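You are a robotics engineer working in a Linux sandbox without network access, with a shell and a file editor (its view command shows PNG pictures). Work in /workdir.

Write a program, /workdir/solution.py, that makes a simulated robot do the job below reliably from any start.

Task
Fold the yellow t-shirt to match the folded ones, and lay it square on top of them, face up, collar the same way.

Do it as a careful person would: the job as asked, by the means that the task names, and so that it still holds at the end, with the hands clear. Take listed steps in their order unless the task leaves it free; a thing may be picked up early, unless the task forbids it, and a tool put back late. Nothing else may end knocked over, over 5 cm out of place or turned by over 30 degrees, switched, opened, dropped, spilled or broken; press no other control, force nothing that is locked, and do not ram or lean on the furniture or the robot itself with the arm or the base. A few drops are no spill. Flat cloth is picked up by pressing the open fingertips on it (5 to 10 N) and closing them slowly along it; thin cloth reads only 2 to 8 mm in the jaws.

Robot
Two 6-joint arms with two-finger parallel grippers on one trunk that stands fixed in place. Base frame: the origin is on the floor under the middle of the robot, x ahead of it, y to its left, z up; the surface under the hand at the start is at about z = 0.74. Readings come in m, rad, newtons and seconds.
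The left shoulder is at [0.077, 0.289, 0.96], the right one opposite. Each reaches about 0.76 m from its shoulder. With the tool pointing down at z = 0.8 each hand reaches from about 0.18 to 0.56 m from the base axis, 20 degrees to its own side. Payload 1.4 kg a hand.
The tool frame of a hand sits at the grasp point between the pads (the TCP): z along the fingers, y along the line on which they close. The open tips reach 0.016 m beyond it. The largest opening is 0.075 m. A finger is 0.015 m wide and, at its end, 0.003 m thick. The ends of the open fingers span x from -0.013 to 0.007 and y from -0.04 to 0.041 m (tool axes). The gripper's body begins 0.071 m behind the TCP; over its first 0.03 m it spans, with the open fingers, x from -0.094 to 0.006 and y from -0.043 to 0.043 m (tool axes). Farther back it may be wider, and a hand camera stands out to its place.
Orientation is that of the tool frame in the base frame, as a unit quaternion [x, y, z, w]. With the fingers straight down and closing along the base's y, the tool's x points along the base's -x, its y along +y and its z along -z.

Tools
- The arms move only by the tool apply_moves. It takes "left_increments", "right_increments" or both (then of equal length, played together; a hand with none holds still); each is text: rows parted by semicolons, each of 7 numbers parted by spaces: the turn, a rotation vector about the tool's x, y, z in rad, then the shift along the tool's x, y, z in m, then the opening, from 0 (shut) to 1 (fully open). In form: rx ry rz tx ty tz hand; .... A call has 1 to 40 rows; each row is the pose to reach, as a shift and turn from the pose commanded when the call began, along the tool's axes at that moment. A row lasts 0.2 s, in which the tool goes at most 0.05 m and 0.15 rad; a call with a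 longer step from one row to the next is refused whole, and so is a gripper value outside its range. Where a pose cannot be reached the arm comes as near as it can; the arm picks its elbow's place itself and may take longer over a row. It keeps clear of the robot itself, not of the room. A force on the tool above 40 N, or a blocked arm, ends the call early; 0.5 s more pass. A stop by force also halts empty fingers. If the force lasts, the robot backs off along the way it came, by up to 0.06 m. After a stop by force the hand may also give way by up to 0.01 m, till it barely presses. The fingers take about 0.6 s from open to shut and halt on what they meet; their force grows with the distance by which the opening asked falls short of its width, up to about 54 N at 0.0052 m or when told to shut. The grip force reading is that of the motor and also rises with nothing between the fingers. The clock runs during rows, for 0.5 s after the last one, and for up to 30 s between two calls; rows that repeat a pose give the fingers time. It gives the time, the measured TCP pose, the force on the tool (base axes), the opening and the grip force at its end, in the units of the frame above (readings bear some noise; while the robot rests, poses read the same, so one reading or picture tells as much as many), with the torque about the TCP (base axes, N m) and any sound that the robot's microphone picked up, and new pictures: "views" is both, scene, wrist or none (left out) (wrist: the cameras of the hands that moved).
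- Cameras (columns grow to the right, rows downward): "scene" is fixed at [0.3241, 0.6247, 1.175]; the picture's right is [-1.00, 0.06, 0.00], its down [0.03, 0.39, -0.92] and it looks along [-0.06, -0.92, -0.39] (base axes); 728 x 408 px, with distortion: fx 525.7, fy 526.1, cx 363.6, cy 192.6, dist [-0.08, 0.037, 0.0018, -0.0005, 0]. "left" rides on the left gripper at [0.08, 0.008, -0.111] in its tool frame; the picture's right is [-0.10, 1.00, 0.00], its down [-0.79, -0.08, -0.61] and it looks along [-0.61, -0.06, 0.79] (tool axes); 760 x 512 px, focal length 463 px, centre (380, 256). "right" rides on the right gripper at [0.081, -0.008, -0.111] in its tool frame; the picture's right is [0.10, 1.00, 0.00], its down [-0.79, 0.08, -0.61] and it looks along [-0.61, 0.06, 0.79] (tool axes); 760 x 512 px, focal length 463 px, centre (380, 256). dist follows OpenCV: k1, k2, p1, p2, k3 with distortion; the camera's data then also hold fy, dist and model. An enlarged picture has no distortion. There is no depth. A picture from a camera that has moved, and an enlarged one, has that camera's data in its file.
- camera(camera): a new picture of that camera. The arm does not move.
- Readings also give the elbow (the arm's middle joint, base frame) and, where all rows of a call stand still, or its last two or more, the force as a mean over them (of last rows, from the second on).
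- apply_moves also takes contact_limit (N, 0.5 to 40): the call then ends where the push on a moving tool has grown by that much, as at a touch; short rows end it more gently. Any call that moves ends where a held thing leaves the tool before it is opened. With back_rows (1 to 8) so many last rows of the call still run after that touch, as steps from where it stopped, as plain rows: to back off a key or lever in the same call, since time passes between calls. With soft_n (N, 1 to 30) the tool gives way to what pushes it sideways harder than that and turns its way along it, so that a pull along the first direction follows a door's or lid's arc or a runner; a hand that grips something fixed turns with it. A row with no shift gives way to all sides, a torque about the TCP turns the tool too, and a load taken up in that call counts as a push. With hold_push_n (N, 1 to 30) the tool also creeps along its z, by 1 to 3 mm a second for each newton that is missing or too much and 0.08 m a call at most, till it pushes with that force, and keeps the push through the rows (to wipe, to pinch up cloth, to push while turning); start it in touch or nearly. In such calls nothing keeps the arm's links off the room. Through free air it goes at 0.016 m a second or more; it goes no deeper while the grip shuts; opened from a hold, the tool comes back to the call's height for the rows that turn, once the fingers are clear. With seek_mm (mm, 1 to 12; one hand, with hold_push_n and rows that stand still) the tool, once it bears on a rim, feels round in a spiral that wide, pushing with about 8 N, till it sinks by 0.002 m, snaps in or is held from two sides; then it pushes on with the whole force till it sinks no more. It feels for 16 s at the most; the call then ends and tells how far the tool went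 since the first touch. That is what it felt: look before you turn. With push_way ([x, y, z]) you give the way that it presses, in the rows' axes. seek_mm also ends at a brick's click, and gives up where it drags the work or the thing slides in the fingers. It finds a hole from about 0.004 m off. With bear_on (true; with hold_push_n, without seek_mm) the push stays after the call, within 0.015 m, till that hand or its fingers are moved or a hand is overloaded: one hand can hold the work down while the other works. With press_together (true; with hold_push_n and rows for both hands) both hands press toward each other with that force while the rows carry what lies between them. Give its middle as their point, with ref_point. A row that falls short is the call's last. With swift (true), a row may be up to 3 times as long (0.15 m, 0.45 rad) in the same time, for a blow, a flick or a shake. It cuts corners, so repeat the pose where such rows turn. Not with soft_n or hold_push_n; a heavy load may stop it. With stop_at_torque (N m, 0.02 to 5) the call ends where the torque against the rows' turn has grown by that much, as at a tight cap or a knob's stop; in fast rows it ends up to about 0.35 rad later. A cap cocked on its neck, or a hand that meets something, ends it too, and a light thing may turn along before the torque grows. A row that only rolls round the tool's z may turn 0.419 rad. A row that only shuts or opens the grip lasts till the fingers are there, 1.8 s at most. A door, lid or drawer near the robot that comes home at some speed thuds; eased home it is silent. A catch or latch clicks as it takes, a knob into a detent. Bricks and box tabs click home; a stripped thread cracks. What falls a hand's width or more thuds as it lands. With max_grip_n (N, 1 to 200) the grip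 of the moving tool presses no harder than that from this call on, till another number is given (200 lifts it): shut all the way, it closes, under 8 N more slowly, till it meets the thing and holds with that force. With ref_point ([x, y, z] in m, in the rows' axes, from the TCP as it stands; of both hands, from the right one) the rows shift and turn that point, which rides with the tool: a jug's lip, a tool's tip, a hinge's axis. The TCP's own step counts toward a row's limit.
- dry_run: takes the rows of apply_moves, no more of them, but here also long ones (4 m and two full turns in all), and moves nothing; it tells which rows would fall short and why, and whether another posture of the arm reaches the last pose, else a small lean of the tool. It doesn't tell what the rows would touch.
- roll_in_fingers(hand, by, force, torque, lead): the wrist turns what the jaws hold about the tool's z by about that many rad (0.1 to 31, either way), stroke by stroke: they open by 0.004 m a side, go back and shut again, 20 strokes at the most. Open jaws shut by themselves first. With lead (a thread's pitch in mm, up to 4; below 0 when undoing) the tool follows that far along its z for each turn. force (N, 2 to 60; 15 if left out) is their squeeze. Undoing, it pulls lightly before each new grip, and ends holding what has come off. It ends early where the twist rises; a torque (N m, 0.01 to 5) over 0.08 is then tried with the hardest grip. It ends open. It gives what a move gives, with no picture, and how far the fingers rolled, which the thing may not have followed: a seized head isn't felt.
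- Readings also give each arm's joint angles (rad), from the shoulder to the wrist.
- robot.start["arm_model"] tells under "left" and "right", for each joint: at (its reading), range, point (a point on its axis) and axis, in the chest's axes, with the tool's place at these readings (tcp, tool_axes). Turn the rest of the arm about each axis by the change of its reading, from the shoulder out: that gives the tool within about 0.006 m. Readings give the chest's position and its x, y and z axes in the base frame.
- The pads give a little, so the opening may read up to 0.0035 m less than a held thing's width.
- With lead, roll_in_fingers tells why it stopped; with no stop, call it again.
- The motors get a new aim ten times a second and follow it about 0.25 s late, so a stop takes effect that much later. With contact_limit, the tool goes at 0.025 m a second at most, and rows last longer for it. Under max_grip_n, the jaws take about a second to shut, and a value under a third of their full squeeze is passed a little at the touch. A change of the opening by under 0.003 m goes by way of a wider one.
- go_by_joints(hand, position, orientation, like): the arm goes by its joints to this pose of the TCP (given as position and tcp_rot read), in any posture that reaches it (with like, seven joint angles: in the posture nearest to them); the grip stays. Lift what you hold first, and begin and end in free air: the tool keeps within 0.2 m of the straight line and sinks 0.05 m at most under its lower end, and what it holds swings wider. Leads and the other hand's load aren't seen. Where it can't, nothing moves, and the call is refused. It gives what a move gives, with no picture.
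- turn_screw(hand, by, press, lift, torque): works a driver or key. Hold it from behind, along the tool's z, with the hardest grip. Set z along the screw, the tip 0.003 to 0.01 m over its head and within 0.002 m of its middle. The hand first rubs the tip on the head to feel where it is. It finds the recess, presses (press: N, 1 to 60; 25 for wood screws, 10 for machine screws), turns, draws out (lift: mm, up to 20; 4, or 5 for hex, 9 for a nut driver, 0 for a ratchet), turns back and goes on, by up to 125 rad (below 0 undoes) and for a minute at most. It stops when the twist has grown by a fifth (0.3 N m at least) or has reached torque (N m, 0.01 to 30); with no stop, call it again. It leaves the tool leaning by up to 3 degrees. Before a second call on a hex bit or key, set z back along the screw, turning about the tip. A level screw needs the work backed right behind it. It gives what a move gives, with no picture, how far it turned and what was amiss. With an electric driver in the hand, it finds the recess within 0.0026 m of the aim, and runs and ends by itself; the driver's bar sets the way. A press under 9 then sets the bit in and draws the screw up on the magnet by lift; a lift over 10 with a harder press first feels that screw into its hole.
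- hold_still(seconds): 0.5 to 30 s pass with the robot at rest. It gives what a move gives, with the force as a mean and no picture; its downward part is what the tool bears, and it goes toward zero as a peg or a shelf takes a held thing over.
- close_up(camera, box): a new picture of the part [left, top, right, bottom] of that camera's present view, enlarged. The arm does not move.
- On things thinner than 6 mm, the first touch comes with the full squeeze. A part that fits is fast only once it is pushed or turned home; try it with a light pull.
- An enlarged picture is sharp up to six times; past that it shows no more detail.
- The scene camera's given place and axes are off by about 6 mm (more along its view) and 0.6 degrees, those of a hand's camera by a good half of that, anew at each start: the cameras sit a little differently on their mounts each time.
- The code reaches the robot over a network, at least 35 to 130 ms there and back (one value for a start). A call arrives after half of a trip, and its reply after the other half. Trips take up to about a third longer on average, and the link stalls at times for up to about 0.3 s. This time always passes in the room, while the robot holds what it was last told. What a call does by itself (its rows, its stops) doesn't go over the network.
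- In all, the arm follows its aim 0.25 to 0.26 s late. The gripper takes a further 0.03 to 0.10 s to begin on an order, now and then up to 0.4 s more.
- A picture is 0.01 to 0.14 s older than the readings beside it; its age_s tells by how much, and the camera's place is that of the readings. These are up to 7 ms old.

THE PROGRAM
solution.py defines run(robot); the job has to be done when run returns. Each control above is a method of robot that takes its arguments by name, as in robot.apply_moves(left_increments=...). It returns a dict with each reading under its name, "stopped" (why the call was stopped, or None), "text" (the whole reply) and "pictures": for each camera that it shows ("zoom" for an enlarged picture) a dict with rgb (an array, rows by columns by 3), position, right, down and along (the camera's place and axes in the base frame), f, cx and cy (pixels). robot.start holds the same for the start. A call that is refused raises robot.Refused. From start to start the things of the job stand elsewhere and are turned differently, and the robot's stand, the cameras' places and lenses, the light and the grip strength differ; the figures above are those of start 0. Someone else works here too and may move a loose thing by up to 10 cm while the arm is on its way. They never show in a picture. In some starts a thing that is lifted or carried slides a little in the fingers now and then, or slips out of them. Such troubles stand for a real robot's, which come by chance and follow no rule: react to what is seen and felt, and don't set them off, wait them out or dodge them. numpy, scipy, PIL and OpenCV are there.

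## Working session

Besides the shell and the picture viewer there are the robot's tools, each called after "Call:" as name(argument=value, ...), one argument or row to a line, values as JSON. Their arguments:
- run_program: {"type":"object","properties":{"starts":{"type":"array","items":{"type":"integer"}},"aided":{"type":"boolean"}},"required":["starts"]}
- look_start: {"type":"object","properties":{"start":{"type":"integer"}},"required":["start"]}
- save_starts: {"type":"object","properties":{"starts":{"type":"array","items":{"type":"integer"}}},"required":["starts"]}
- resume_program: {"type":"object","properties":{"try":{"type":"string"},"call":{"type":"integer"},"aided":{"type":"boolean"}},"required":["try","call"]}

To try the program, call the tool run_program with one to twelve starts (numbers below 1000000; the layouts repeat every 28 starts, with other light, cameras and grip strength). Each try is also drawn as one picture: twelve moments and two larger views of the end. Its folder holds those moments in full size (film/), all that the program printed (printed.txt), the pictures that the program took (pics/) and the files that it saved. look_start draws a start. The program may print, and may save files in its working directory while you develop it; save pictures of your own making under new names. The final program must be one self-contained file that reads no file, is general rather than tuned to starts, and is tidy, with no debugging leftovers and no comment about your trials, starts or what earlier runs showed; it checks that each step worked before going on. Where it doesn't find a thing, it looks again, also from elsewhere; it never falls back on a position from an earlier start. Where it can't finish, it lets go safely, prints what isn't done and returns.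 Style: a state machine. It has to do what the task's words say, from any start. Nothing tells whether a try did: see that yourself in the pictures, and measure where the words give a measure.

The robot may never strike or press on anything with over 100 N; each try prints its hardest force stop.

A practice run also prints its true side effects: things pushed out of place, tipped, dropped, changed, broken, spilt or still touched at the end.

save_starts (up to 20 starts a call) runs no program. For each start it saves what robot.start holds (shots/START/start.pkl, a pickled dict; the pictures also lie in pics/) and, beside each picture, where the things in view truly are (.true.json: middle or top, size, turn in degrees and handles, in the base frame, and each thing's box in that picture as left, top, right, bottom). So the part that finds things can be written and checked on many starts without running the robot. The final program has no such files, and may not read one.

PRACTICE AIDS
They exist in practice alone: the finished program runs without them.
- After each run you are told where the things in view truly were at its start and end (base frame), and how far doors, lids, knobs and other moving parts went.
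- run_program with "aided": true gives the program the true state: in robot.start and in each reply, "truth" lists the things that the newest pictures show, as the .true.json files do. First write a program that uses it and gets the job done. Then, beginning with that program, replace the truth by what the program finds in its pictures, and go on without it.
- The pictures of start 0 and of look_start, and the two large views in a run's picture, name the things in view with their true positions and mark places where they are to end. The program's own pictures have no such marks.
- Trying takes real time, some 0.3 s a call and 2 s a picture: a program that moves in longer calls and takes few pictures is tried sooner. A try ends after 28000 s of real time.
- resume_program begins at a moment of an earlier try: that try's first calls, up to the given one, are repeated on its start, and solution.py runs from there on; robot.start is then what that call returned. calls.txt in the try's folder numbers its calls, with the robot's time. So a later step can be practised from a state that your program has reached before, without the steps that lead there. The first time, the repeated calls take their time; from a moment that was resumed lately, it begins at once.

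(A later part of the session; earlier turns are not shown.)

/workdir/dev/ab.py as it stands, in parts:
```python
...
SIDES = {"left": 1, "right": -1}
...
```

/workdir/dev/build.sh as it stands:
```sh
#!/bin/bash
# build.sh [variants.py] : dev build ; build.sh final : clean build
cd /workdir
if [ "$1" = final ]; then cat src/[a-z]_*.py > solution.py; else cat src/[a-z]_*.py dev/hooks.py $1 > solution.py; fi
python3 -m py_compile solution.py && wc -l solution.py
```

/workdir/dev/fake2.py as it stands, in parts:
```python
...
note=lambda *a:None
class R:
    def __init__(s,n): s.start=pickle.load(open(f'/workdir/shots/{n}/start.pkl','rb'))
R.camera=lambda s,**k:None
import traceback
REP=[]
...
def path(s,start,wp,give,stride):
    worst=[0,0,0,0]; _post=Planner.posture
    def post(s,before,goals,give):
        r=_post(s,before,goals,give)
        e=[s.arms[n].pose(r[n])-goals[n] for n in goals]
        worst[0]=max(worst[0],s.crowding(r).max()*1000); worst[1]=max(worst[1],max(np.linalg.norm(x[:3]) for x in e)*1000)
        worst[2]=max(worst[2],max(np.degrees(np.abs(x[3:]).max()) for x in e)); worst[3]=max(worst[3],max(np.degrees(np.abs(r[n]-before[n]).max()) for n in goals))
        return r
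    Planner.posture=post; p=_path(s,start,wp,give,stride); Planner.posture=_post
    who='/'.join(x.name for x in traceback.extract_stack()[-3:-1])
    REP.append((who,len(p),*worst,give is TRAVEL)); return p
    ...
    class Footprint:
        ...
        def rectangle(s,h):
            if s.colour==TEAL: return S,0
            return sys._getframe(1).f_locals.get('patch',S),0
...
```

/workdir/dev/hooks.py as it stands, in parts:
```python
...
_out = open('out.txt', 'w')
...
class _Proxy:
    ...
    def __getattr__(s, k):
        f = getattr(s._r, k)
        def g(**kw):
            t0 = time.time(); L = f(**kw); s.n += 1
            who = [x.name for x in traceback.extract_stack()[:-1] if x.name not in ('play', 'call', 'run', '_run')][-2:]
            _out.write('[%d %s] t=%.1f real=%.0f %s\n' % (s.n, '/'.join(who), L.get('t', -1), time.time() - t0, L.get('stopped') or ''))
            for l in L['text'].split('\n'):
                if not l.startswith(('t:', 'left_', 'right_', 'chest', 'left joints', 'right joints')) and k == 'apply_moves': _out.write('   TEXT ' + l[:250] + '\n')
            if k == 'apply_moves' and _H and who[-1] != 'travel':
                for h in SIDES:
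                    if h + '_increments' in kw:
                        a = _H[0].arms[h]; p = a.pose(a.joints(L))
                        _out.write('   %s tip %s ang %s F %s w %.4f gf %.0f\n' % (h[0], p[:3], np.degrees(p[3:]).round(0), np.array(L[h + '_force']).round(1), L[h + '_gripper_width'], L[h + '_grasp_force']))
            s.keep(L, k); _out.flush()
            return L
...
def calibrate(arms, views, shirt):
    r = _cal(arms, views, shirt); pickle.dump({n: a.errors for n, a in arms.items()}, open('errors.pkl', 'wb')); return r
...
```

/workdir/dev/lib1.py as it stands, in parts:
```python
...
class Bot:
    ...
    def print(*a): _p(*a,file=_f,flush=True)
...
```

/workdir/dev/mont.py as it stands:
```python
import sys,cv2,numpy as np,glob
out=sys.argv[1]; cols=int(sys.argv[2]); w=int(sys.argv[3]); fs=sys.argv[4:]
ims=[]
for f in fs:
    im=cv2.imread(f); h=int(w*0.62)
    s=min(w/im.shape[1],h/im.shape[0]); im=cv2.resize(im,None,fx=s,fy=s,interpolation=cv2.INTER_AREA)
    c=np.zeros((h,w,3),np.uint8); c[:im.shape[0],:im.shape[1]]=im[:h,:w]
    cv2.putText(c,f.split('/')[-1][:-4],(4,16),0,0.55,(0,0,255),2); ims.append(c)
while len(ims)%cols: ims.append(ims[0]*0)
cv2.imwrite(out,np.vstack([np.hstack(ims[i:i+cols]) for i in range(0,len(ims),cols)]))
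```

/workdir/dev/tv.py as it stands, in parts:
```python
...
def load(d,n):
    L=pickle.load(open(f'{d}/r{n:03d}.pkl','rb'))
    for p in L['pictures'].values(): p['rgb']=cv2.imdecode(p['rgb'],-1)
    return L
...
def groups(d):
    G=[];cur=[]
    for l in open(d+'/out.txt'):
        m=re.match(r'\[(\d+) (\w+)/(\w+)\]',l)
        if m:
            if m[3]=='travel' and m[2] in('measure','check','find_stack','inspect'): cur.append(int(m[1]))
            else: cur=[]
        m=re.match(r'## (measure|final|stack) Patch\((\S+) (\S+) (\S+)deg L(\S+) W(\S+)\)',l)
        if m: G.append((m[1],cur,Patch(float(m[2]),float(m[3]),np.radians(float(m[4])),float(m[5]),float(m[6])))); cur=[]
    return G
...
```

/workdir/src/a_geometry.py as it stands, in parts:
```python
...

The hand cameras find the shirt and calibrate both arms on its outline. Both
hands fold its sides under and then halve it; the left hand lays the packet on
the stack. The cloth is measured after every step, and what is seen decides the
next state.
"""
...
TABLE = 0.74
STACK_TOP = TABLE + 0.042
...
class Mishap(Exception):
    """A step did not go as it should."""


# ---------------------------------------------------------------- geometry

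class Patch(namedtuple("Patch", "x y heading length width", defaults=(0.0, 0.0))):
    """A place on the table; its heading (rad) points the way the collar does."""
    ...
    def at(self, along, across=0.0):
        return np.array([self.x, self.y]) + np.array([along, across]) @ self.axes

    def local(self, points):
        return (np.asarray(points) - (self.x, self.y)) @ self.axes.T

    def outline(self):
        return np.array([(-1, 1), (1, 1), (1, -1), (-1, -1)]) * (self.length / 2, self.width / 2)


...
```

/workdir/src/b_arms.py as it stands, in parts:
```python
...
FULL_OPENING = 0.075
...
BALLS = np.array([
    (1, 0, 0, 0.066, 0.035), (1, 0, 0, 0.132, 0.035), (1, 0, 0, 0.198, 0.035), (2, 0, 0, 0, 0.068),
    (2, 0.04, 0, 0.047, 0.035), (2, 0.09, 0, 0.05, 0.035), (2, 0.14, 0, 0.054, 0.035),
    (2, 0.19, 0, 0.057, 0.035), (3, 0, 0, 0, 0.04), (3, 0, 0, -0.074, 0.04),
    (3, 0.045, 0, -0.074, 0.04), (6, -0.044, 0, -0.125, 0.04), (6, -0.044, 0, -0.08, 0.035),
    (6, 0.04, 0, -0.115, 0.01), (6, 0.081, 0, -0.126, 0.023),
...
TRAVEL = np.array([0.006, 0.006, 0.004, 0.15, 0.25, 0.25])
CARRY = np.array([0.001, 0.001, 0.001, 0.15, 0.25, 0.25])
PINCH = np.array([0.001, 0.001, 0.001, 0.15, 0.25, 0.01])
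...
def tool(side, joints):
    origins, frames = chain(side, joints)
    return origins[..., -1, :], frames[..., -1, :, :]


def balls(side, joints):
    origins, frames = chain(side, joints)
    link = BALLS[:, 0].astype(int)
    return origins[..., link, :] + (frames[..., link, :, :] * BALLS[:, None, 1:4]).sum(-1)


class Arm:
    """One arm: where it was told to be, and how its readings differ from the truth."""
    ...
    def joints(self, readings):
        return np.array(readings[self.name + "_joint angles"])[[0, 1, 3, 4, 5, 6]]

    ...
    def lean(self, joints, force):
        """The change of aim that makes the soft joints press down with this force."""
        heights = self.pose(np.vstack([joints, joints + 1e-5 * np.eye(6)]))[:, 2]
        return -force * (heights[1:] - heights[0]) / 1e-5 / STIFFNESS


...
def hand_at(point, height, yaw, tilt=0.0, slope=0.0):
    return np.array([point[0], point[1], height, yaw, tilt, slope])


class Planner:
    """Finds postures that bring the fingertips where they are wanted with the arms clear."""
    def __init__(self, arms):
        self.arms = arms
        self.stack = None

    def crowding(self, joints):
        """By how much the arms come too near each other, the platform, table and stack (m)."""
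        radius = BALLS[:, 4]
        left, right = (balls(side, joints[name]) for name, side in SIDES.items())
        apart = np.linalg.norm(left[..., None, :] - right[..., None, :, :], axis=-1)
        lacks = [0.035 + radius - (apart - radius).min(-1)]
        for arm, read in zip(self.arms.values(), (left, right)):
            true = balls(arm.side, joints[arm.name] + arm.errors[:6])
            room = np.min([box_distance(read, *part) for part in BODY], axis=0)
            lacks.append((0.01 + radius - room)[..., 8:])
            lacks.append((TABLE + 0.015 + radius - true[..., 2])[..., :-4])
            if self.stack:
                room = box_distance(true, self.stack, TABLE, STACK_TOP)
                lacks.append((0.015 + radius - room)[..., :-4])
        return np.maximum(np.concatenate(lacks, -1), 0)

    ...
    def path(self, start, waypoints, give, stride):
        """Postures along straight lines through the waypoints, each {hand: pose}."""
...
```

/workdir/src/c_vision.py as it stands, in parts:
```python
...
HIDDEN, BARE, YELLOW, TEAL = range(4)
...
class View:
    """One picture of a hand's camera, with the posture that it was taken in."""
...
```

```bash
cd /workdir; for s in 53 81 137 165 193 249 277 305; do grep -B1 -A2 TEXT runs/011_start$s/out.txt | cut -c1-200; done; cat > dev/clr.py <<'E'
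import sys; sys.path.insert(0,'dev')
from ab import *
import pickle,re,glob
np.set_printoptions(precision=3,suppress=True,linewidth=200)
r=BALLS[:,4]
for d in sys.argv[1:]:
  for f in sorted(glob.glob(d+'/r0*.pkl')):
    L=pickle.load(open(f,'rb'))
    if 'out of reach' not in L.get('text',''): continue
    q={k:np.array(L[k+'_joint angles'])[[0,1,3,4,5,6]] for k in SIDES}
    B={n:balls(SIDES[n],q[n]) for n in SIDES}
    D=np.linalg.norm(B['left'][:,None]-B['right'][None],axis=-1)-r-r[:,None]
    i,j=np.unravel_index(D.argmin(),D.shape)
    print(f,round(D.min(),3),i,j,B['left'][i],B['right'][j],q['left'],q['right'])
E
cat src/a_geometry.py src/b_arms.py > dev/ab.py; python3 dev/clr.py runs/011_*; python3 dev/tv.py 011 25 109 221 333
```

```text
[11 fold_sides/pinch] t=30.2 real=14 
   TEXT left hand out of reach, approached as far as the arm can: row 5 (row 5: the arm would meet the other arm; short by 0.026 m and 0.07 rad)
   l tip [ 0.635 -0.023  0.743] ang [-0. 45.  0.] F [ 0.6 -0.7  8.3] w 0.0351 gf 0
   r tip [ 0.283 -0.044  0.741] ang [ 2. -7.  0.] F [-0.1 -2.3 11.7] w 0.0348 gf 0
[11 fold_sides/pinch] t=31.7 real=15 
   TEXT left hand out of reach, approached as far as the arm can: row 6 (row 6: the arm would meet the other arm; short by 0.033 m and 0.087 rad)
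   l tip [ 0.639 -0.027  0.745] ang [-2. 46.  1.] F [-2.4  3.4  6.9] w 0.0352 gf 0
   r tip [ 0.287 -0.045  0.741] ang [ 2. -8.  0.] F [ 3.7  0.9 12.2] w 0.0349 gf 0
[11 fold_sides/pinch] t=30.1 real=11 
   TEXT left hand out of reach, approached as far as the arm can: row 5 (row 5: the arm would meet the other arm; short by 0.01 m and 0.035 rad)
   l tip [ 0.635 -0.025  0.744] ang [-1. 45.  1.] F [-3.9  2.9 10.7] w 0.0349 gf 0
   r tip [ 0.282 -0.044  0.742] ang [ 2. -8.  0.] F [ 1.6 -0.1 11.4] w 0.0350 gf 0
[11 fold_sides/pinch] t=30.7 real=18 
   TEXT left hand out of reach, approached as far as the arm can: row 5 (row 5: the arm would meet the other arm; short by 0.004 m and 0.017 rad)
   l tip [ 0.633 -0.022  0.74 ] ang [-1. 45.  0.] F [ 0.8 -1.2 11. ] w 0.0350 gf 0
   r tip [ 0.28  -0.045  0.741] ang [ 3. -7. -0.] F [ 1.3  0.3 13.2] w 0.0349 gf 0
[11 fold_sides/pinch] t=34.1 real=27 
   TEXT left hand out of reach, approached as far as the arm can: row 5 (row 5: the arm would meet the other arm; short by 0.004 m and 0.017 rad)
   l tip [ 0.633 -0.034  0.744] ang [-2. 45.  0.] F [-4.9  3.4  9. ] w 0.0349 gf 0
   r tip [ 0.278 -0.05   0.742] ang [ 2. -7. -0.] F [ 2.7 -0.6 11.1] w 0.0351 gf 0
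[9 fold_sides/pinch] t=27.9 real=14 
   TEXT left hand out of reach, approached as far as the arm can: row 5 (row 5: the arm would meet the other arm; short by 0.007 m and 0.017 rad)
   l tip [ 0.637 -0.031  0.745] ang [-2. 46.  0.] F [ 5.3 -4.5  9.5] w 0.0351 gf 0
   r tip [ 0.279 -0.047  0.741] ang [ 2. -8. -0.] F [ 2.6  0.7 11. ] w 0.0350 gf 0
[11 fold_sides/pinch] t=33.9 real=31 
   TEXT left hand out of reach, approached as far as the arm can: row 6 (row 6: the arm would meet the other arm; short by 0.006 m and 0.017 rad)
   l tip [ 0.632 -0.035  0.743] ang [-2. 46.  0.] F [-0.4  0.  10.6] w 0.0352 gf 0
   r tip [ 0.281 -0.052  0.744] ang [ 3. -8.  0.] F [ 2.3  0.8 13.1] w 0.0349 gf 0
[11 fold_sides/pinch] t=32.1 real=37 
   TEXT left hand out of reach, approached as far as the arm can: row 7 (row 7: the arm would meet the other arm; short by 0.003 m and 0.0 rad)
   l tip [ 0.633 -0.024  0.74 ] ang [-0. 45.  0.] F [-8.3  7.5 10.1] w 0.0249 gf 1
   r tip [ 0.278 -0.045  0.741] ang [ 3. -8. -0.] F [ 1.8  0.6 13.2] w 0.0252 gf 2
runs/011_start137/r011.pkl 0.034 6 8 [0.411 0.053 1.001] [ 0.356 -0.04   0.989] [0.614 1.389 0.592 0.435 1.981 0.405] [0.721 0.757 1.758 0.766 1.456 0.649]
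runs/011_start165/r011.pkl 0.034 7 10 [0.447 0.026 0.985] [ 0.38  -0.018  0.91 ] [0.616 1.365 0.646 0.4   1.984 0.417] [0.723 0.75  1.766 0.759 1.47  0.649]
runs/011_start193/r011.pkl 0.033 7 10 [0.447 0.022 0.983] [ 0.378 -0.019  0.911] [0.623 1.391 0.595 0.412 1.977 0.403] [0.723 0.742 1.78  0.749 1.471 0.648]
runs/011_start249/r009.pkl 0.034 6 8 [0.41  0.051 0.999] [ 0.353 -0.041  0.989] [0.618 1.396 0.586 0.414 1.983 0.403] [0.724 0.749 1.772 0.759 1.457 0.658]
runs/011_start277/r011.pkl 0.032 6 8 [0.408 0.048 1.   ] [ 0.35  -0.042  0.989] [0.627 1.395 0.588 0.419 1.99  0.414] [0.726 0.74  1.787 0.754 1.471 0.649]
runs/011_start305/r011.pkl 0.033 6 8 [0.411 0.051 1.   ] [ 0.353 -0.04   0.989] [0.618 1.4   0.569 0.456 1.991 0.433] [0.726 0.752 1.766 0.763 1.468 0.642]
runs/011_start53/r011.pkl 0.034 6 8 [0.411 0.053 1.002] [ 0.355 -0.039  0.99 ] [0.614 1.384 0.6   0.433 1.993 0.426] [0.724 0.754 1.759 0.757 1.468 0.66 ]
runs/011_start81/r011.pkl 0.032 6 8 [0.411 0.052 1.001] [ 0.359 -0.041  0.989] [0.616 1.389 0.593 0.417 1.984 0.391] [0.714 0.761 1.747 0.773 1.463 0.648]
```

View /workdir/dev/m.png

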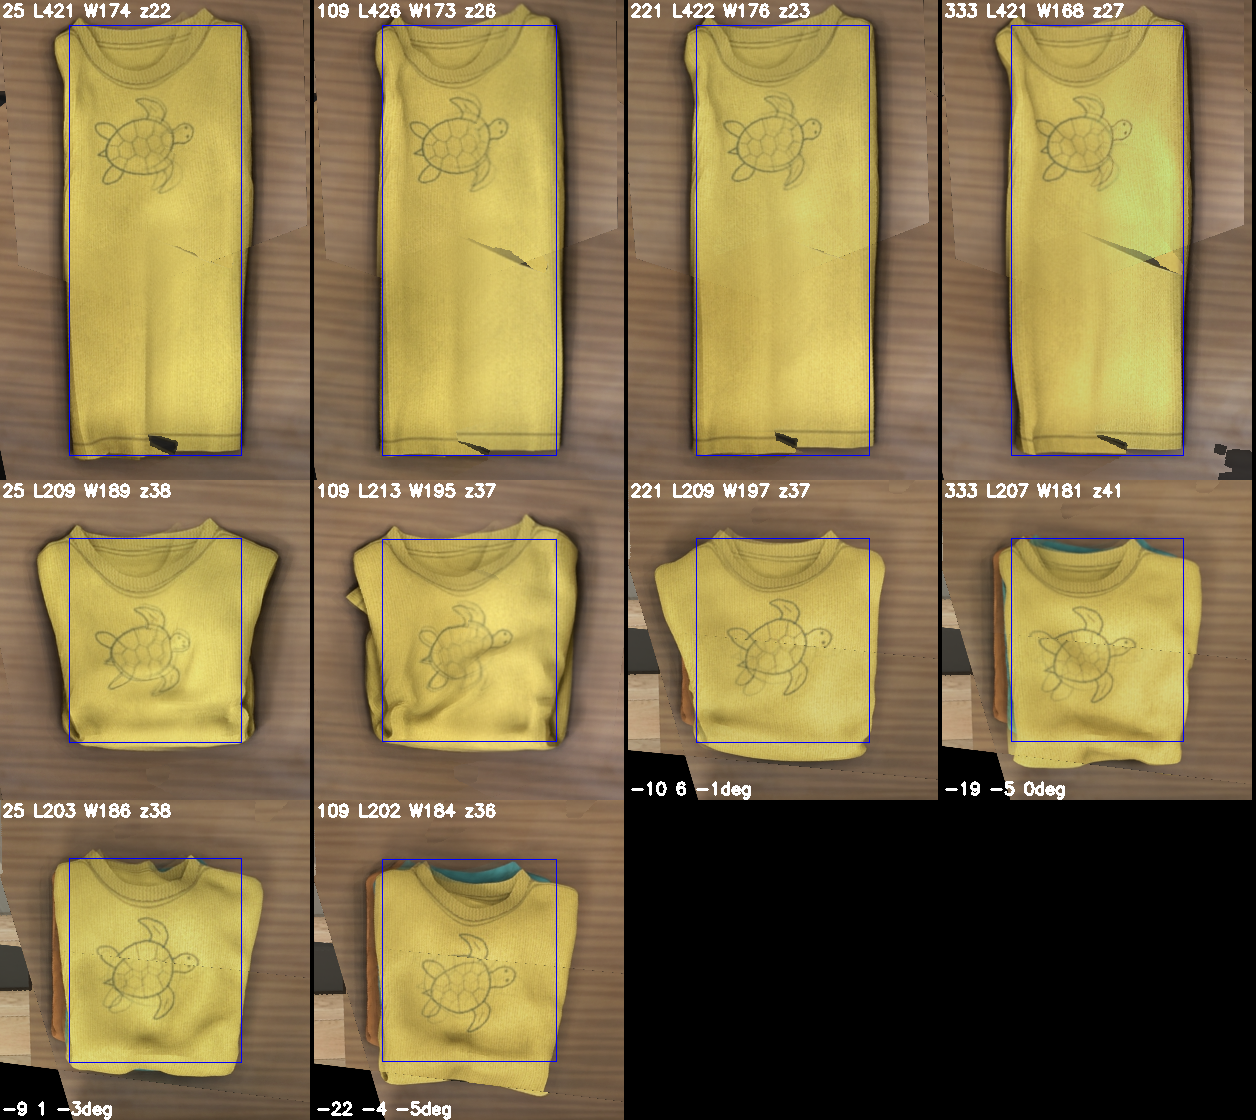

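```bash
cd /workdir; grep -vE "truth" runs/011_start333/out.txt | sed -n '/single/,$p' | cut -c1-150; ls runs/011_start333/pics | tail -12;  ls runs/011_start25/pics | tail -12; grep truth runs/011_start333/out.txt | tail -3
```

```text
## {'side_v': 0.072, 'side_far': 0.38, 'side_near': 0.025, 'side_w': 0.035, 'top_far': -0.005, 'top_near': 0.02, 'half_u': 0.205, 'half_v': 0.06, 'hal
[1 survey/travel] t=2.0 real=4 
[2 survey/travel] t=5.8 real=5 
[3 survey/travel] t=9.0 real=4 
[4 survey/travel] t=12.3 real=3 
## shirt Patch(0.258 -0.123 3.4deg L0.000 W0.000) [-0.8  0.5  0.8  0.7 -0.4  1.1 -0.4 -1.2  0.2] [ 0.5 -0.4 -0.7 -0.7  1.2  1.9  4.3 -0.4 -3.9]
[5 find_stack/travel] t=19.6 real=7 
[6 find_stack/travel] t=21.4 real=3 
## stack Patch(0.375 0.339 -1.5deg L0.202 W0.175) 0.0032 0.8078 0.0361
[7 find_stack/travel] t=23.5 real=3 
[8 find_stack/travel] t=25.3 real=3 
## stack Patch(0.371 0.338 -1.5deg L0.203 W0.172) 0.0032 0.9520 0.0355
[9 fold_sides/travel] t=29.4 real=4 
[10 fold_sides/pinch] t=32.1 real=2 
   l tip [ 0.632 -0.024  0.765] ang [-1. 44. -1.] F [-9.1  7.9  1.6] w 0.0351 gf 0
   r tip [ 0.283 -0.046  0.769] ang [ 3. -9.  1.] F [1.4 0.2 3.3] w 0.0352 gf 0
[11 fold_sides/pinch] t=35.0 real=48 
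   l tip [ 0.635 -0.032  0.742] ang [-1. 46. -0.] F [-3.4  2.2 10.4] w 0.0025 gf 53
   r tip [ 0.278 -0.05   0.745] ang [ 3. -9. -0.] F [ 1.  -1.  14.7] w 0.0057 gf 6
[12 fold_sides/carry] t=45.0 real=118 
   l tip [0.624 0.119 0.766] ang [ 4. 27.  0.] F [-9.3  2.3  1.7] w 0.0024 gf 52
   r tip [0.269 0.09  0.758] ang [  3. -11.   6.] F [-5.7 -8.8  1.8] w 0.0032 gf 52
[13 fold_sides/let_go] t=47.2 real=25 
   l tip [0.626 0.117 0.823] ang [ 3. 29. -1.] F [-0.3  1.  -2. ] w 0.0347 gf 0
   r tip [0.272 0.099 0.828] ang [  2. -11.   8.] F [ 0.1 -0.8 -2.3] w 0.0350 gf 0
[14 measure/travel] t=51.9 real=5 
[15 measure/travel] t=54.9 real=4 
## measure Patch(0.462 0.032 3.4deg L0.421 W0.168) 0.0046 0.9577 0.0717
[16 single/travel] t=58.7 real=2 
[17 single/travel] t=61.3 real=4 
[18 single/pinch] t=62.8 real=1 
   l tip [0.457 0.032 0.783] ang [-87.  -0.   0.] F [-0.9  1.3  2.2] w 0.0748 gf 0
[19 single/pinch] t=65.7 real=54 
   l tip [0.463 0.03  0.738] ang [-86.  -0.   2.] F [-2.   2.5  9.1] w 0.0076 gf 6
[20 single/carry] t=72.2 real=93 
   l tip [0.511 0.334 1.009] ang [-90.  -1.  11.] F [ 6.5 -0.8  1.3] w 0.0045 gf 52
[21 <module>/single] t=-1.0 real=3 
[22 single/carry] t=76.3 real=43 
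   l tip [0.277 0.34  0.796] ang [-91.  -0.  -3.] F [ 5.2 -2.2 -1.2] w 0.0044 gf 51
[23 single/let_go] t=78.7 real=28 
   l tip [0.285 0.341 0.88 ] ang [-92.  -0.   0.] F [ 0.3  0.3 -3.3] w 0.0749 gf 0
[24 check/travel] t=83.0 real=6 
[25 check/travel] t=84.8 real=3 
[26 check/travel] t=88.5 real=5 
## final Patch(-0.019 -0.005 0.2deg L0.207 W0.181) 0.0059 1.0000 0.0381
022_right.json
022_right.png
025_left.json
025_left.png
031_right.json
031_right.png
035_left.json
035_left.png
036_left.json
036_left.png
038_left.json
038_left.png
031_right.json
031_right.png
034_left.json
034_left.png
040_right.json
040_right.png
044_left.json
044_left.png
045_left.json
045_left.png
047_left.json
047_left.png
   truth {'centre': [0.353, 0.329, 0.797], 'corners': [[0.252, 0.258, 0.809], [0.453, 0.226, 0.789], [0.472, 0.424, 0.784], [0.265, 0.422, 0.8]], 'top_z': 0.823}
   truth {'centre': [0.387, 0.331, 0.771], 'yaw': -92.0}
   truth {'centre': [0.772, 0.661, 1.021]}
```

```bash
cd /workdir; python3 dev/mont.py dev/m.png 2 760 runs/011_start333/pics/031_right.png runs/011_start25/pics/040_right.png runs/011_start333/pics/036_left.png runs/011_start333/pics/038_left.png
```

```text
(no output)
```

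View /workdir/dev/m.png

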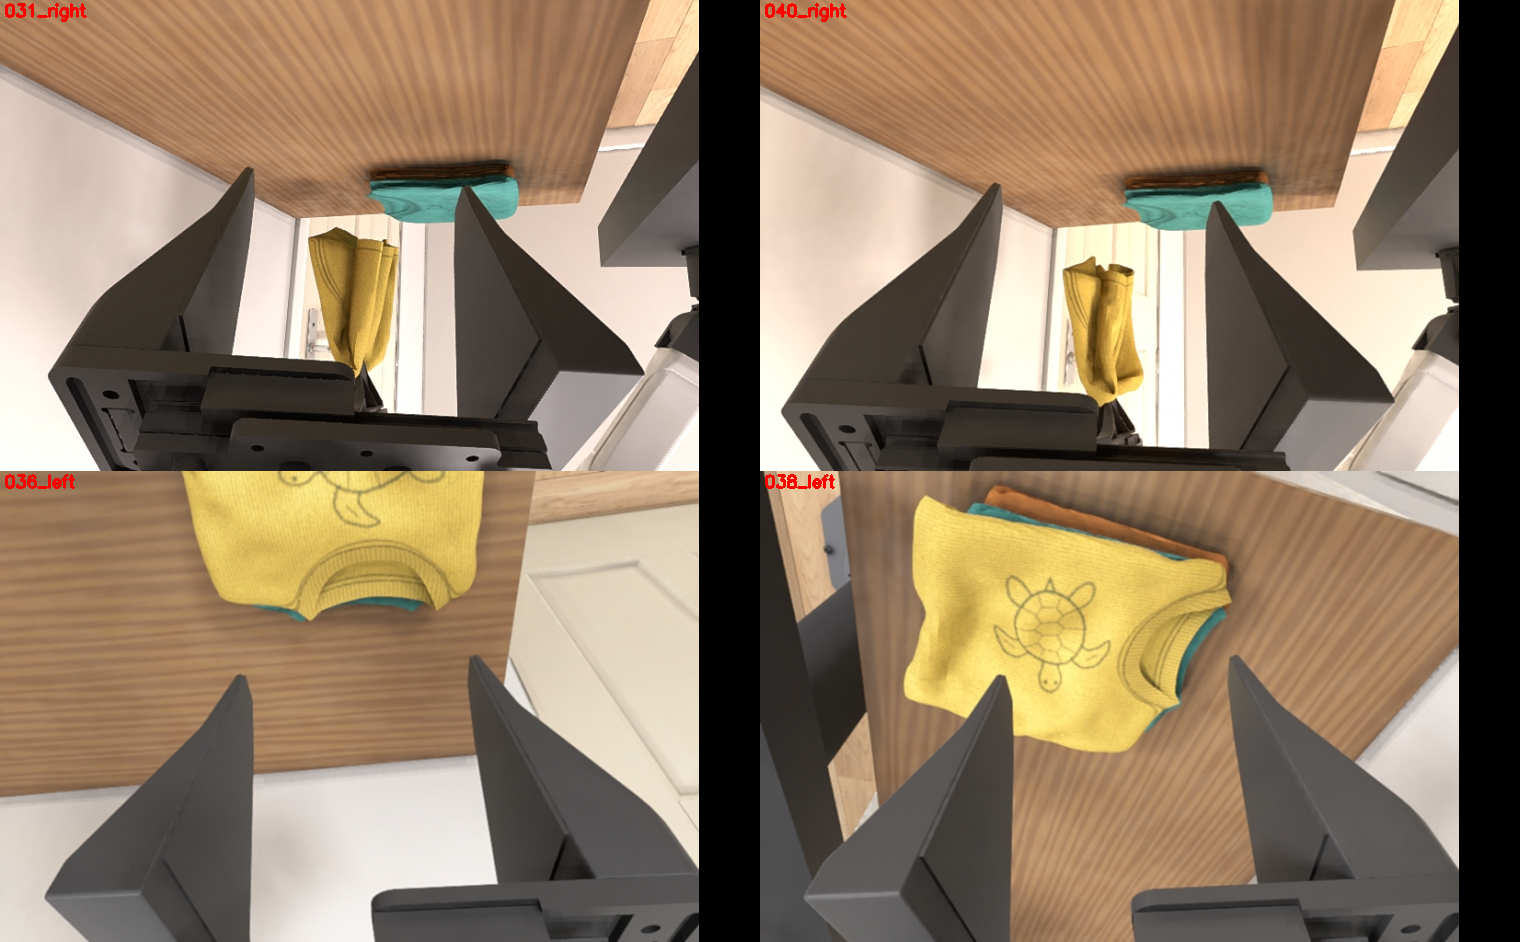

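```bash
cd /workdir; ls runs/008_start3/pics | head -60 | tr '\n' ' '; python3 dev/mont.py dev/m.png 2 760 runs/008_start3/pics/011_left.png runs/008_start3/pics/000_scene.png runs/008_start3/pics/00{5,7}_left.png 2>&1 | tail -1
```

```text
000_left.json 000_left.png 000_right.json 000_right.png 000_scene.json 000_scene.png 001_left.json 001_left.png 001_right.json 001_right.png 002_left.json 002_left.png 002_right.json 002_right.png 004_left.json 004_left.png 004_right.json 004_right.png 005_left.json 005_left.png 005_right.json 005_right.png 007_left.json 007_left.png 009_left.json 009_left.png 010_left.json 010_left.png 010_right.json 010_right.png AttributeError: 'NoneType' object has no attribute 'shape'
```

```bash
cd /workdir; python3 dev/mont.py dev/m.png 2 760 runs/008_start3/pics/010_left.png runs/008_start3/pics/000_scene.png runs/008_start3/pics/00{4,9}_left.png 2>&1 | tail -1
```

```text
(no output)
```

View /workdir/dev/m.png

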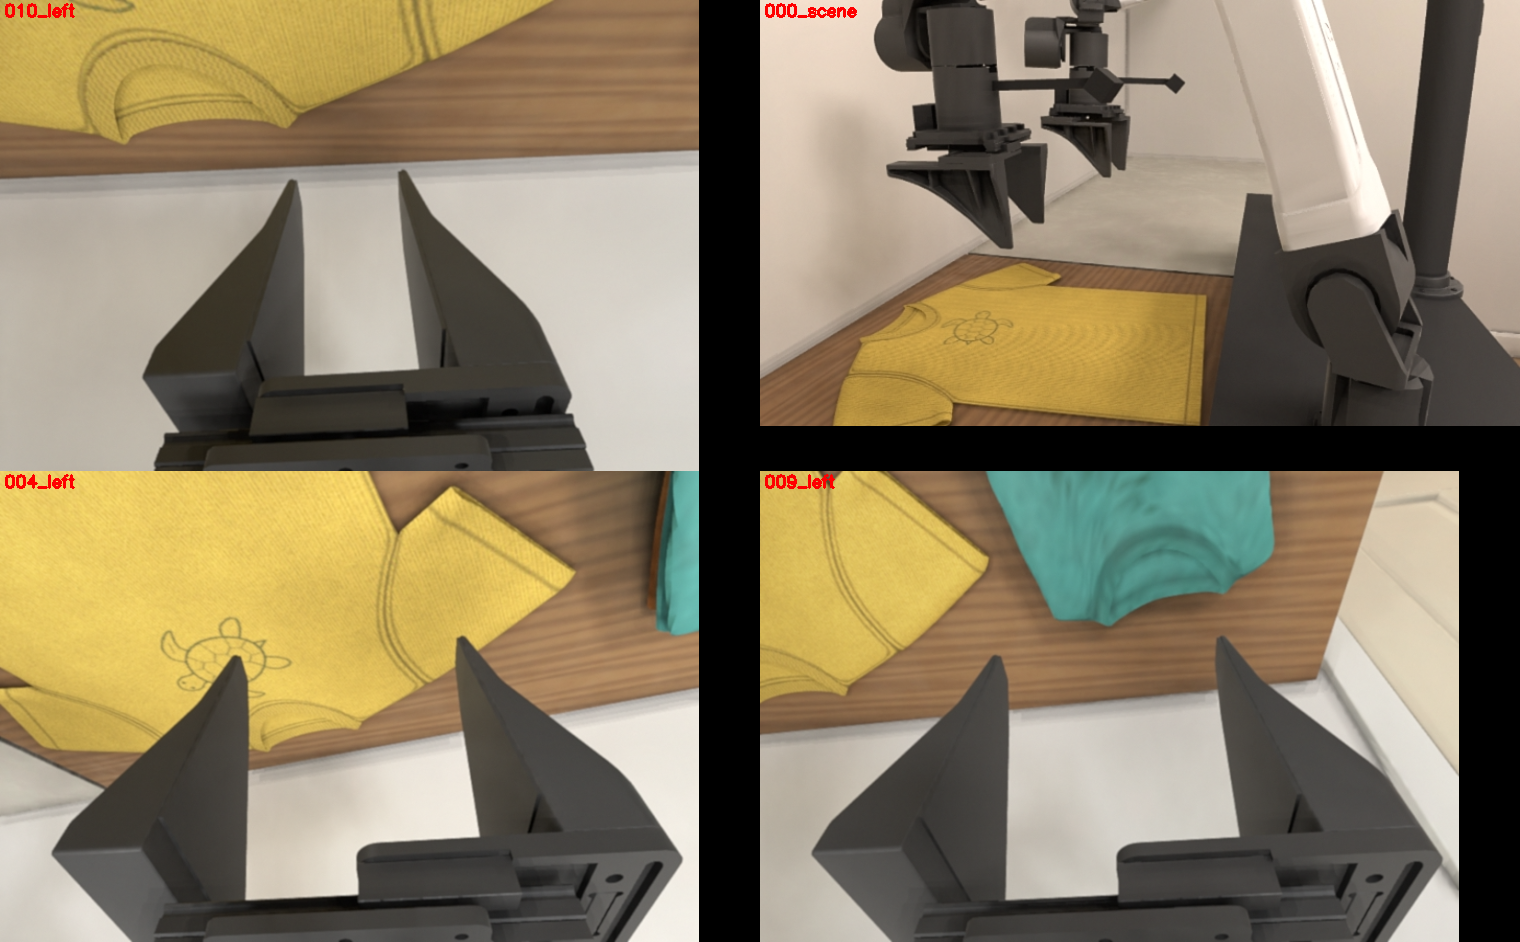

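```bash
cd /workdir; cat > /tmp/p.py <<'E'
import json,cv2,numpy as np
np.set_printoptions(precision=3,suppress=True)
d='runs/008_start3/pics/'
def ray(n,u,v):
    J=json.load(open(d+n+'.json')); 
    g=lambda *k:[J[x] for x in k if x in J][0]
    p=np.array(g('position')); r=np.array(J['right'])*(u-J['cx'])/J['f']+np.array(J['down'])*(v-J['cy'])/J['f']+np.array(J['along'])
    return p,r
print(json.load(open(d+'010_left.json')))
for n,u in (('010_left',60),('010_left',700),('004_left',330),('009_left',330),('009_left',30),('000_scene',40)):
    im=cv2.imread(d+n+'.png').astype(int); col=im[:,u-2:u+3].mean(1)
    br=(col[:,2]-col[:,0]>35)&(col[:,2]/col[:,1]>1.25)
    idx=np.where(br)[0]; v=idx.max() if 'left' in n else idx.min()
    sg=1 if 'left' in n else -1
    print(n,u,v,col[v:v+sg*36:sg*2].mean(1).round())
    p,r=ray(n,u,v); print('  cam',p,'edge',p+r*(0.74-p[2])/r[2], 'slope dx/dz',r[0]/-r[2])
    for k in (10,20):
        p,r=ray(n,u,v+sg*k); print('    +%d'%k,p+r*(0.74-p[2])/r[2])
E
python3 /tmp/p.py
```

```text
{'position': [0.4259, 0.1126, 0.9155], 'right': [0.0498, 0.9969, 0.0606], 'down': [0.3927, -0.0754, 0.9166], 'along': [0.9184, -0.0218, -0.3952], 'f': 462.9, 'cx': 380.0, 'cy': 256.0, 'age_s': 0.028}
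010_left 60 190 [ 79. 122. 150. 145. 150. 151. 150. 148. 147. 148. 164. 166. 165. 171.
 173. 172. 172. 172.]
  cam [0.426 0.113 0.915] edge [ 0.682 -0.104  0.74 ] slope dx/dz 1.4582789626949697
    +10 [ 0.694 -0.112  0.74 ]
    +20 [ 0.707 -0.121  0.74 ]
010_left 700 163 [ 93. 123. 176. 172. 175. 179. 178. 177. 175. 179. 191. 196. 196. 199.
 206. 206. 205. 205.]
  cam [0.426 0.113 0.915] edge [0.711 0.335 0.74 ] slope dx/dz 1.626039853389535
    +10 [0.725 0.343 0.74 ]
    +20 [0.74  0.352 0.74 ]
004_left 330 312 [ 93. 111. 135. 145. 163. 164. 163. 168. 170. 177. 185. 192. 191. 191.
 191. 190. 191. 190.]
  cam [0.296 0.197 0.96 ] edge [ 0.686 -0.019  0.74 ] slope dx/dz 1.7660283005809716
    +10 [ 0.707 -0.031  0.74 ]
    +20 [ 0.731 -0.044  0.74 ]
009_left 330 252 [ 94. 122. 145. 168. 176. 178. 178. 182. 190. 198. 203. 208. 208. 208.
 208. 208. 208. 209.]
  cam [0.358 0.372 1.077] edge [0.684 0.297 0.74 ] slope dx/dz 0.9654388994855748
    +10 [0.698 0.294 0.74 ]
    +20 [0.713 0.29  0.74 ]
009_left 30 281 [ 87. 111. 149. 150. 148. 145. 150. 158. 168. 176. 178. 178. 176. 177.
 176. 175. 175. 175.]
  cam [0.358 0.372 1.077] edge [ 0.66  -0.009  0.74 ] slope dx/dz 0.8956412452717532
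    +10 [ 0.674 -0.019  0.74 ]
    +20 [ 0.689 -0.03   0.74 ]
000_scene 40 339 [ 90. 130. 146. 150. 156. 162. 162. 169. 176. 177. 177. 178. 178. 178.
 178. 178. 179. 179.]
  cam [0.139 0.631 1.085] edge [0.694 0.111 0.74 ] slope dx/dz 1.6070546198775209
    +10 [0.716 0.088 0.74 ]
    +20 [0.74  0.063 0.74 ]
```

```bash
cd /workdir; mkdir -p old; cp -r src old/src_011; python3 - <<'E'
s=open('src/a_geometry.py').read()
s=s.replace('''The hand cameras find the shirt and calibrate both arms on its outline. Both
hands fold its sides under and then halve it; the left hand lays the packet on
the stack. The cloth is measured after every step, and what is seen decides the
next state.''','''The hand cameras find the shirt and calibrate both arms on its outline. Both
hands lift it and lay it down with its sides folded under, as a strip. The left
hand lifts the strip by its middle, which halves it, and lays it on the stack.
The cloth is measured after every step, and what is seen decides the next state.''')
s=s.replace('''    """A step did not go as it should."""
''','''    """A step did not go as it should."""


class Blocked(Mishap):
    """The robot would not follow a planned move."""
''')
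open('src/a_geometry.py','w').write(s)

s=open('src/b_arms.py').read()
s=s.replace('''        self.stack = None

    def crowding(self, joints):
        """By how much the arms come too near each other, the platform, table and stack (m)."""
        radius = BALLS[:, 4]
''','''        self.stack, self.wall, self.spare = None, np.inf, 0.0

    def crowding(self, joints):
        """By how much the arms come too near each other, the robot or the room (m)."""
        radius = BALLS[:, 4]
''')
s=s.replace("lacks = [0.035 + radius","lacks = [0.05 + self.spare + radius").replace("(2, 0, 0, 0, 0.068),","(2, 0, 0, 0, 0.06),")
s=s.replace("lacks.append((0.01 + radius - room)[..., 8:])","lacks.append((0.01 + self.spare + radius - room)[..., 8:])\n            lacks.append((true[..., 0] + radius - self.wall)[..., 8:])")
open('src/b_arms.py','w').write(s)
E
cat > src/d_motion.py <<'E'
# ---------------------------------------------------------------- motion

PRESS = 7.0
LEAST_HOLD = 0.0015
MOST_ROWS = 40


def raised(goals, height):
    return {name: pose + (0, 0, height, 0, 0, 0) for name, pose in goals.items()}


def replanned(move):
    """Plan a move anew, with more room to spare, as long as the robot finds it blocked."""
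    def attempt(hands, *args, **options):
        for hands.planner.spare in (0.0, 0.008, 0.016, 0.03):
            try:
                return move(hands, *args, **options)
            except Blocked:
                continue
        raise Mishap("there is no clear way for the arms")
    return attempt


class Hands:
    """Moves both arms, and keeps track of what they were told."""

    def __init__(self, robot):
        self.robot, self.readings = robot, robot.start
        self.arms = {name: Arm(name, robot.start) for name in SIDES}
        self.planner = Planner(self.arms)

    def aims(self):
        return {name: arm.aim for name, arm in self.arms.items()}

    def pose(self, name):
        arm = self.arms[name]
        return arm.pose(arm.joints(self.readings))

    def lags(self):
        """How far friction holds each joint short of its aim."""
        return {name: arm.aim - arm.joints(self.readings) for name, arm in self.arms.items()}

    def views(self):
        return [View(arm, self.readings, self.readings["pictures"][name])
                for name, arm in self.arms.items() if name in self.readings["pictures"]]

    def play(self, names, steps, views="none"):
        """Run steps of (posture, opening), cut into rows and calls of an allowed size."""
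        rows, before = [], self.aims()
        for posture, opening in steps:
            count = 1 + int(max(self.row_size(name, before, posture) for name in names))
            for share in np.linspace(0, 1, count + 1)[1:]:
                rows.append(({name: before[name] + share * (posture[name] - before[name])
                              for name in names}, opening))
            before = posture
        samples = rows[::-(1 + len(rows) // MOST_ROWS)][::-1]
        if "fall short" in self.robot.dry_run(**self.increments(names, samples))["text"]:
            raise Blocked()
        while rows:
            batch, rows = rows[:MOST_ROWS], rows[MOST_ROWS:]
            self.call(names, batch, "none" if rows else views)

    def row_size(self, name, before, after):
        (p0, axes0), (p1, axes1) = (tool(SIDES[name], posture[name]) for posture in (before, after))
        return max(np.linalg.norm(p1 - p0) / 0.047,
                   Rotation.from_matrix(axes0.T @ axes1).magnitude() / 0.14)

    def increments(self, names, rows):
        """The rows as the robot takes them: from the present aim, in the tool's axes."""
        texts = {}
        for name in names:
            origin, axes = tool(SIDES[name], self.arms[name].aim)
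            points, frames = tool(SIDES[name], np.array([posture[name] for posture, _ in rows]))
            table = np.column_stack([Rotation.from_matrix(axes.T @ frames).as_rotvec(),
                                     (points - origin) @ axes,
                                     [opening / FULL_OPENING for _, opening in rows]])
            texts[name + "_increments"] = "; ".join(" ".join(f"{value:.5f}" for value in row)
                                                    for row in table)
        return texts

    def call(self, names, rows, views):
        self.readings = self.robot.apply_moves(**self.increments(names, rows), views=views)
        trouble = self.readings["stopped"]
        if not trouble and "out of reach" in self.readings["text"]:
            trouble = "a pose was out of reach"
        for name in names:
            arm = self.arms[name]
            arm.aim = arm.joints(self.readings) if trouble else rows[-1][0][name]
        if trouble:
            raise Mishap(trouble)

    @replanned
    def travel(self, goals, opening=FULL_OPENING, look=False):
        """Move the empty hands through free air; with look, return their views."""
        path = self.planner.path(self.aims(), [goals], TRAVEL, 0.04)
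        steps = [(posture, opening) for posture in path + path[-1:] * 2]
        self.play(list(goals), steps, "wrist" if look else "none")
        return self.views() if look else []

    @replanned
    def pinch(self, goals, opening, thickness):
        """Press the open fingertips on the cloth at the goals and close them along it."""
        names = list(goals)
        down = self.planner.path(self.aims(), [raised(goals, thickness + 0.015)], PINCH, 0.025)
        self.play(names, [(posture, opening) for posture in down])
        lags = self.lags()
        down = self.planner.path(self.aims(), [goals], PINCH, 0.012)

        def pressing(posture, force):
            return {name: posture[name] + lags[name] + self.arms[name].lean(posture[name], force)
                    for name in names}

        steps = [(pressing(posture, 0), opening) for posture in down]
        steps += [(pressing(down[-1], share * PRESS), opening) for share in (0.5, 1, 1)]
        steps += [(pressing(down[-1], PRESS + 0.3 * (row % 2)), max(0, opening - 0.01 * row))
                  for row in range(1, int(opening / 0.01) + 4)]
        self.play(names, steps)
        self.check_hold(names)
        return down[-1]

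    def check_hold(self, names):
        for name in names:
            if self.readings[name + "_gripper_width"] < LEAST_HOLD:
                raise Mishap(f"the {name} hand holds no cloth")

    @replanned
    def carry(self, start, waypoints):
        """Move the pinched cloth through the waypoints."""
        names = list(waypoints[0])
        path = self.planner.path(start, waypoints, CARRY, 0.03)
        self.play(names, [(posture, 0) for posture in [start] + path])
        self.check_hold(names)

    @replanned
    def let_go(self, names, opening):
        """Make up for the joints' lag, open the fingers and rise."""
        lags, here = self.lags(), self.aims()
        exact = {name: here[name] + lags[name] for name in names}
        goals = raised({name: self.arms[name].pose(here[name]) for name in names}, 0.09)
        steps = [(exact, 0), (exact, 0), (exact, opening)]
        steps += [(posture, opening) for posture in self.planner.path(here, [goals], CARRY, 0.03)]
        self.play(names, steps)


E
cat > src/e_job.py <<'E'
# ---------------------------------------------------------------- the job

QUARTER = np.pi / 2
PARKED = hand_at((0.33, -0.2), 0.94, 0.6)

# Where the hands look at the flat shirt from: along, across, height, yaw, tilt (left hand).
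SURVEY_POSES = ((0.02, 0.12, 0.94, 0.0, 0.0), (0.11, 0.25, 0.92, -1.2, 0.0),
                (0.23, 0.15, 0.87, -0.35, 0.35), (0.10, 0.15, 0.92, 0.45, 0.0))
# Where the left hand looks at the stack from: along, across, yaw.
STACK_POSES = ((-0.09, 0.0, 0.0), (0.02, 0.0, 0.0), (-0.03, 0.1, -1.4))

P = dict(side_v=0.08, side_far=0.38, side_near=0.025, side_w=0.035, top_far=-0.005, top_near=0.018,
         half_u=0.205, half_w=0.075, lay_end=0.03, lay_z=0.015, lay_far=0.25, lay_slope=0.0, open_w=0.04)


class Job:
    """The states; each one returns the next."""

    def __init__(self, robot):
        self.hands = Hands(robot)
        self.shirt = self.strip = self.packet = self.stack = None

    def survey(self):
        hands = self.hands
        views = hands.views()
        rough = Patch(*(Footprint(views, YELLOW, TABLE).middle - (0.24, 0)), 0.05)
        rough = calibrate(hands.arms, views, rough)
        for along, across, height, yaw, tilt in SURVEY_POSES:
            views += hands.travel({name: hand_at(rough.at(along, side * across), height,
                                                 rough.heading + side * yaw, tilt)
                                   for name, side in SIDES.items()}, look=True)
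        self.shirt = calibrate(hands.arms, views, rough)
        hands.planner.wall = self.shirt.at(0.46)[0]
        note("shirt", self.shirt, *[np.r_[np.degrees(a.errors[:6]), a.errors[6:9] * 1000].round(1) for a in hands.arms.values()])
        self.find_stack(Patch(*Footprint(views, TEAL, STACK_TOP).middle, 0.0))
        return self.fold_sides

    def stack_views(self, patch):
        return [view for along, across, yaw in STACK_POSES for view in self.hands.travel(
            {"left": hand_at(patch.at(along, across), 0.97, patch.heading + yaw)}, look=True)]

    def find_stack(self, patch):
        for _ in range(3):
            plan = Footprint(self.stack_views(patch), TEAL, STACK_TOP - 0.008)
            last, (patch, gap) = patch, plan.rectangle(patch.heading)
            note("stack", patch, gap, plan.whole, plan.area)
            if plan.whole > 0.85:
                self.stack = self.hands.planner.stack = patch
                return
        raise Mishap("the stack is not in full view")

    def measure(self, patch):
        views = []
        for along in (-0.3 * patch.length, 0.3 * patch.length):
            views += self.hands.travel({name: hand_at(patch.at(along, side * 0.15), 0.94,
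                                                      patch.heading - side * 1.3)
                                        for name, side in SIDES.items()}, look=True)
        plan = Footprint(views, YELLOW, TABLE + 0.008)
        patch, gap = plan.rectangle(patch.heading)
        note("measure", patch, gap, plan.whole, plan.area)
        return patch

    def fold_sides(self):
        hands, shirt = self.hands, self.shirt
        grips = {"left": (P["side_far"], 0.5, P["top_far"]), "right": (P["side_near"], -0.25, P["top_near"])}

        def line(across, height, skew=0):
            return {name: hand_at(shirt.at(along, across + skew * top), TABLE + height, shirt.heading, tilt)
                    for name, (along, tilt, top) in grips.items()}

        middle = np.clip(0.04 - shirt.at(0.22)[1], 0.0, 0.14)
        end = middle + 0.08
        start = P["side_v"]
        hands.travel(line(start, 0.10), P["side_w"], look=True)
        held = hands.pinch(line(start, 0), P["side_w"], 0.005)
        hands.carry(held, [line(start, 0.16), line(end, 0.35, 1), line(end - 0.18, 0.17, 1),
                           line(end - 0.08, 0.09), line(end - 0.02, 0.03), line(end, 0.012)])
        hands.let_go(list(grips), P["side_w"])
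        self.strip = self.measure(Patch(*shirt.at(0.22, middle), shirt.heading, 0.43, 0.19))
        return self.lay_on_stack

    def lay_on_stack(self):
        hands, strip = self.hands, self.strip
        hands.travel({"right": PARKED})
        self.find_stack(self.stack)
        stack = self.stack
        fold = P["half_u"] - strip.length / 2

        def line(patch, along, height, slope=0.0):
            return {"left": hand_at(patch.at(along), height, patch.heading - QUARTER, 0, slope)}

        hands.travel(line(strip, fold, TABLE + 0.10), P["half_w"], look=True)
        held = hands.pinch(line(strip, fold, TABLE), P["half_w"], 0.015)
        end = -stack.length / 2 + P["lay_end"]
        hands.carry(held, [line(strip, fold, TABLE + 0.12), line(strip, fold + 0.03, STACK_TOP + 0.24), line(stack, end + P["lay_far"], STACK_TOP + 0.24),
                           line(stack, end + 0.035, STACK_TOP + 0.045, P["lay_slope"]), line(stack, end, STACK_TOP + P["lay_z"], P["lay_slope"])])
        hands.let_go(["left"], P["open_w"])
        return self.check

    def check(self):
        stack = self.stack
        plan = Footprint(self.stack_views(stack), YELLOW, STACK_TOP + 0.012)
        patch, gap = plan.rectangle(stack.heading)
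        note("final", Patch(*stack.local(patch.at(0)), patch.heading - stack.heading, patch.length, patch.width), gap, plan.whole, plan.area)
        return None


def run(robot):
    state = Job(robot).survey
    while state:
        state = state()
E
python3 - <<'E'
s=open('/workdir/dev/hooks.py').read()
s=s.replace("        def g(**kw):\n","        if k == 'dry_run':\n            def d(**kw):\n                L = f(**kw)\n                if 'fall short' in L['text']: _out.write('   DRY ' + L['text'][:300] + '\\n')\n                return L\n            return d\n        def g(**kw):\n")
s=s.replace("('play', 'call', 'run', '_run')","('play', 'call', 'run', '_run', 'attempt', '<listcomp>')")
open('/workdir/dev/hooks.py','w').write(s)
s=open('/workdir/dev/tv.py').read()
s=s.replace("in('measure','check','find_stack','inspect')","in('measure','check','find_stack','inspect','stack_views')")
open('/workdir/dev/tv.py','w').write(s)
s=open('/workdir/dev/fake2.py').read()
s=s.replace("R.camera=lambda s,**k:None","R.camera=lambda s,**k:None\nR.dry_run=lambda s,**k:{'text':''}").replace("for x in traceback.extract_stack()[-3:-1])","for x in traceback.extract_stack()[-4:-1:2])")
open('/workdir/dev/fake2.py','w').write(s)
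E
dev/build.sh; (python3 dev/fake2.py $(seq 0 13) > /tmp/a.txt 2>&1 &  python3 dev/fake2.py $(seq 14 27) > /tmp/b.txt 2>&1; wait); cat /tmp/a.txt /tmp/b.txt
```

```text
695 solution.py
0 15s rows 263 
1 14s rows 261 
2 10s rows 268 
3 10s rows 266 
4 8s rows 264 fold_sides/carry c0 p0 a34 j25; lay_on_stack/carry c1 p0 a29 j25
5 10s rows 258 
6 11s rows 263 
7 15s rows 258 
8 12s rows 263 
9 9s rows 267 fold_sides/carry c0 p0 a33 j10
10 9s rows 265 
11 15s rows 254 
12 16s rows 261 
13 14s rows 261 fold_sides/carry c0 p0 a33 j12
14 14s rows 261 fold_sides/carry c0 p0 a34 j22
15 15s rows 267 
16 10s rows 268 lay_on_stack/carry c2 p0 a42 j28
17 11s rows 263 
18 9s rows 263 fold_sides/carry c0 p0 a35 j8
19 10s rows 264 
20 11s rows 267 
21 16s rows 263 fold_sides/carry c0 p0 a33 j15
22 12s rows 265 
23 9s rows 260 
24 10s rows 262 fold_sides/carry c0 p0 a35 j13; lay_on_stack/carry c0 p0 a33 j11
25 13s rows 268 fold_sides/carry c0 p0 a32 j27
26 16s rows 262 
27 15s rows 267 fold_sides/carry c0 p0 a36 j22
```

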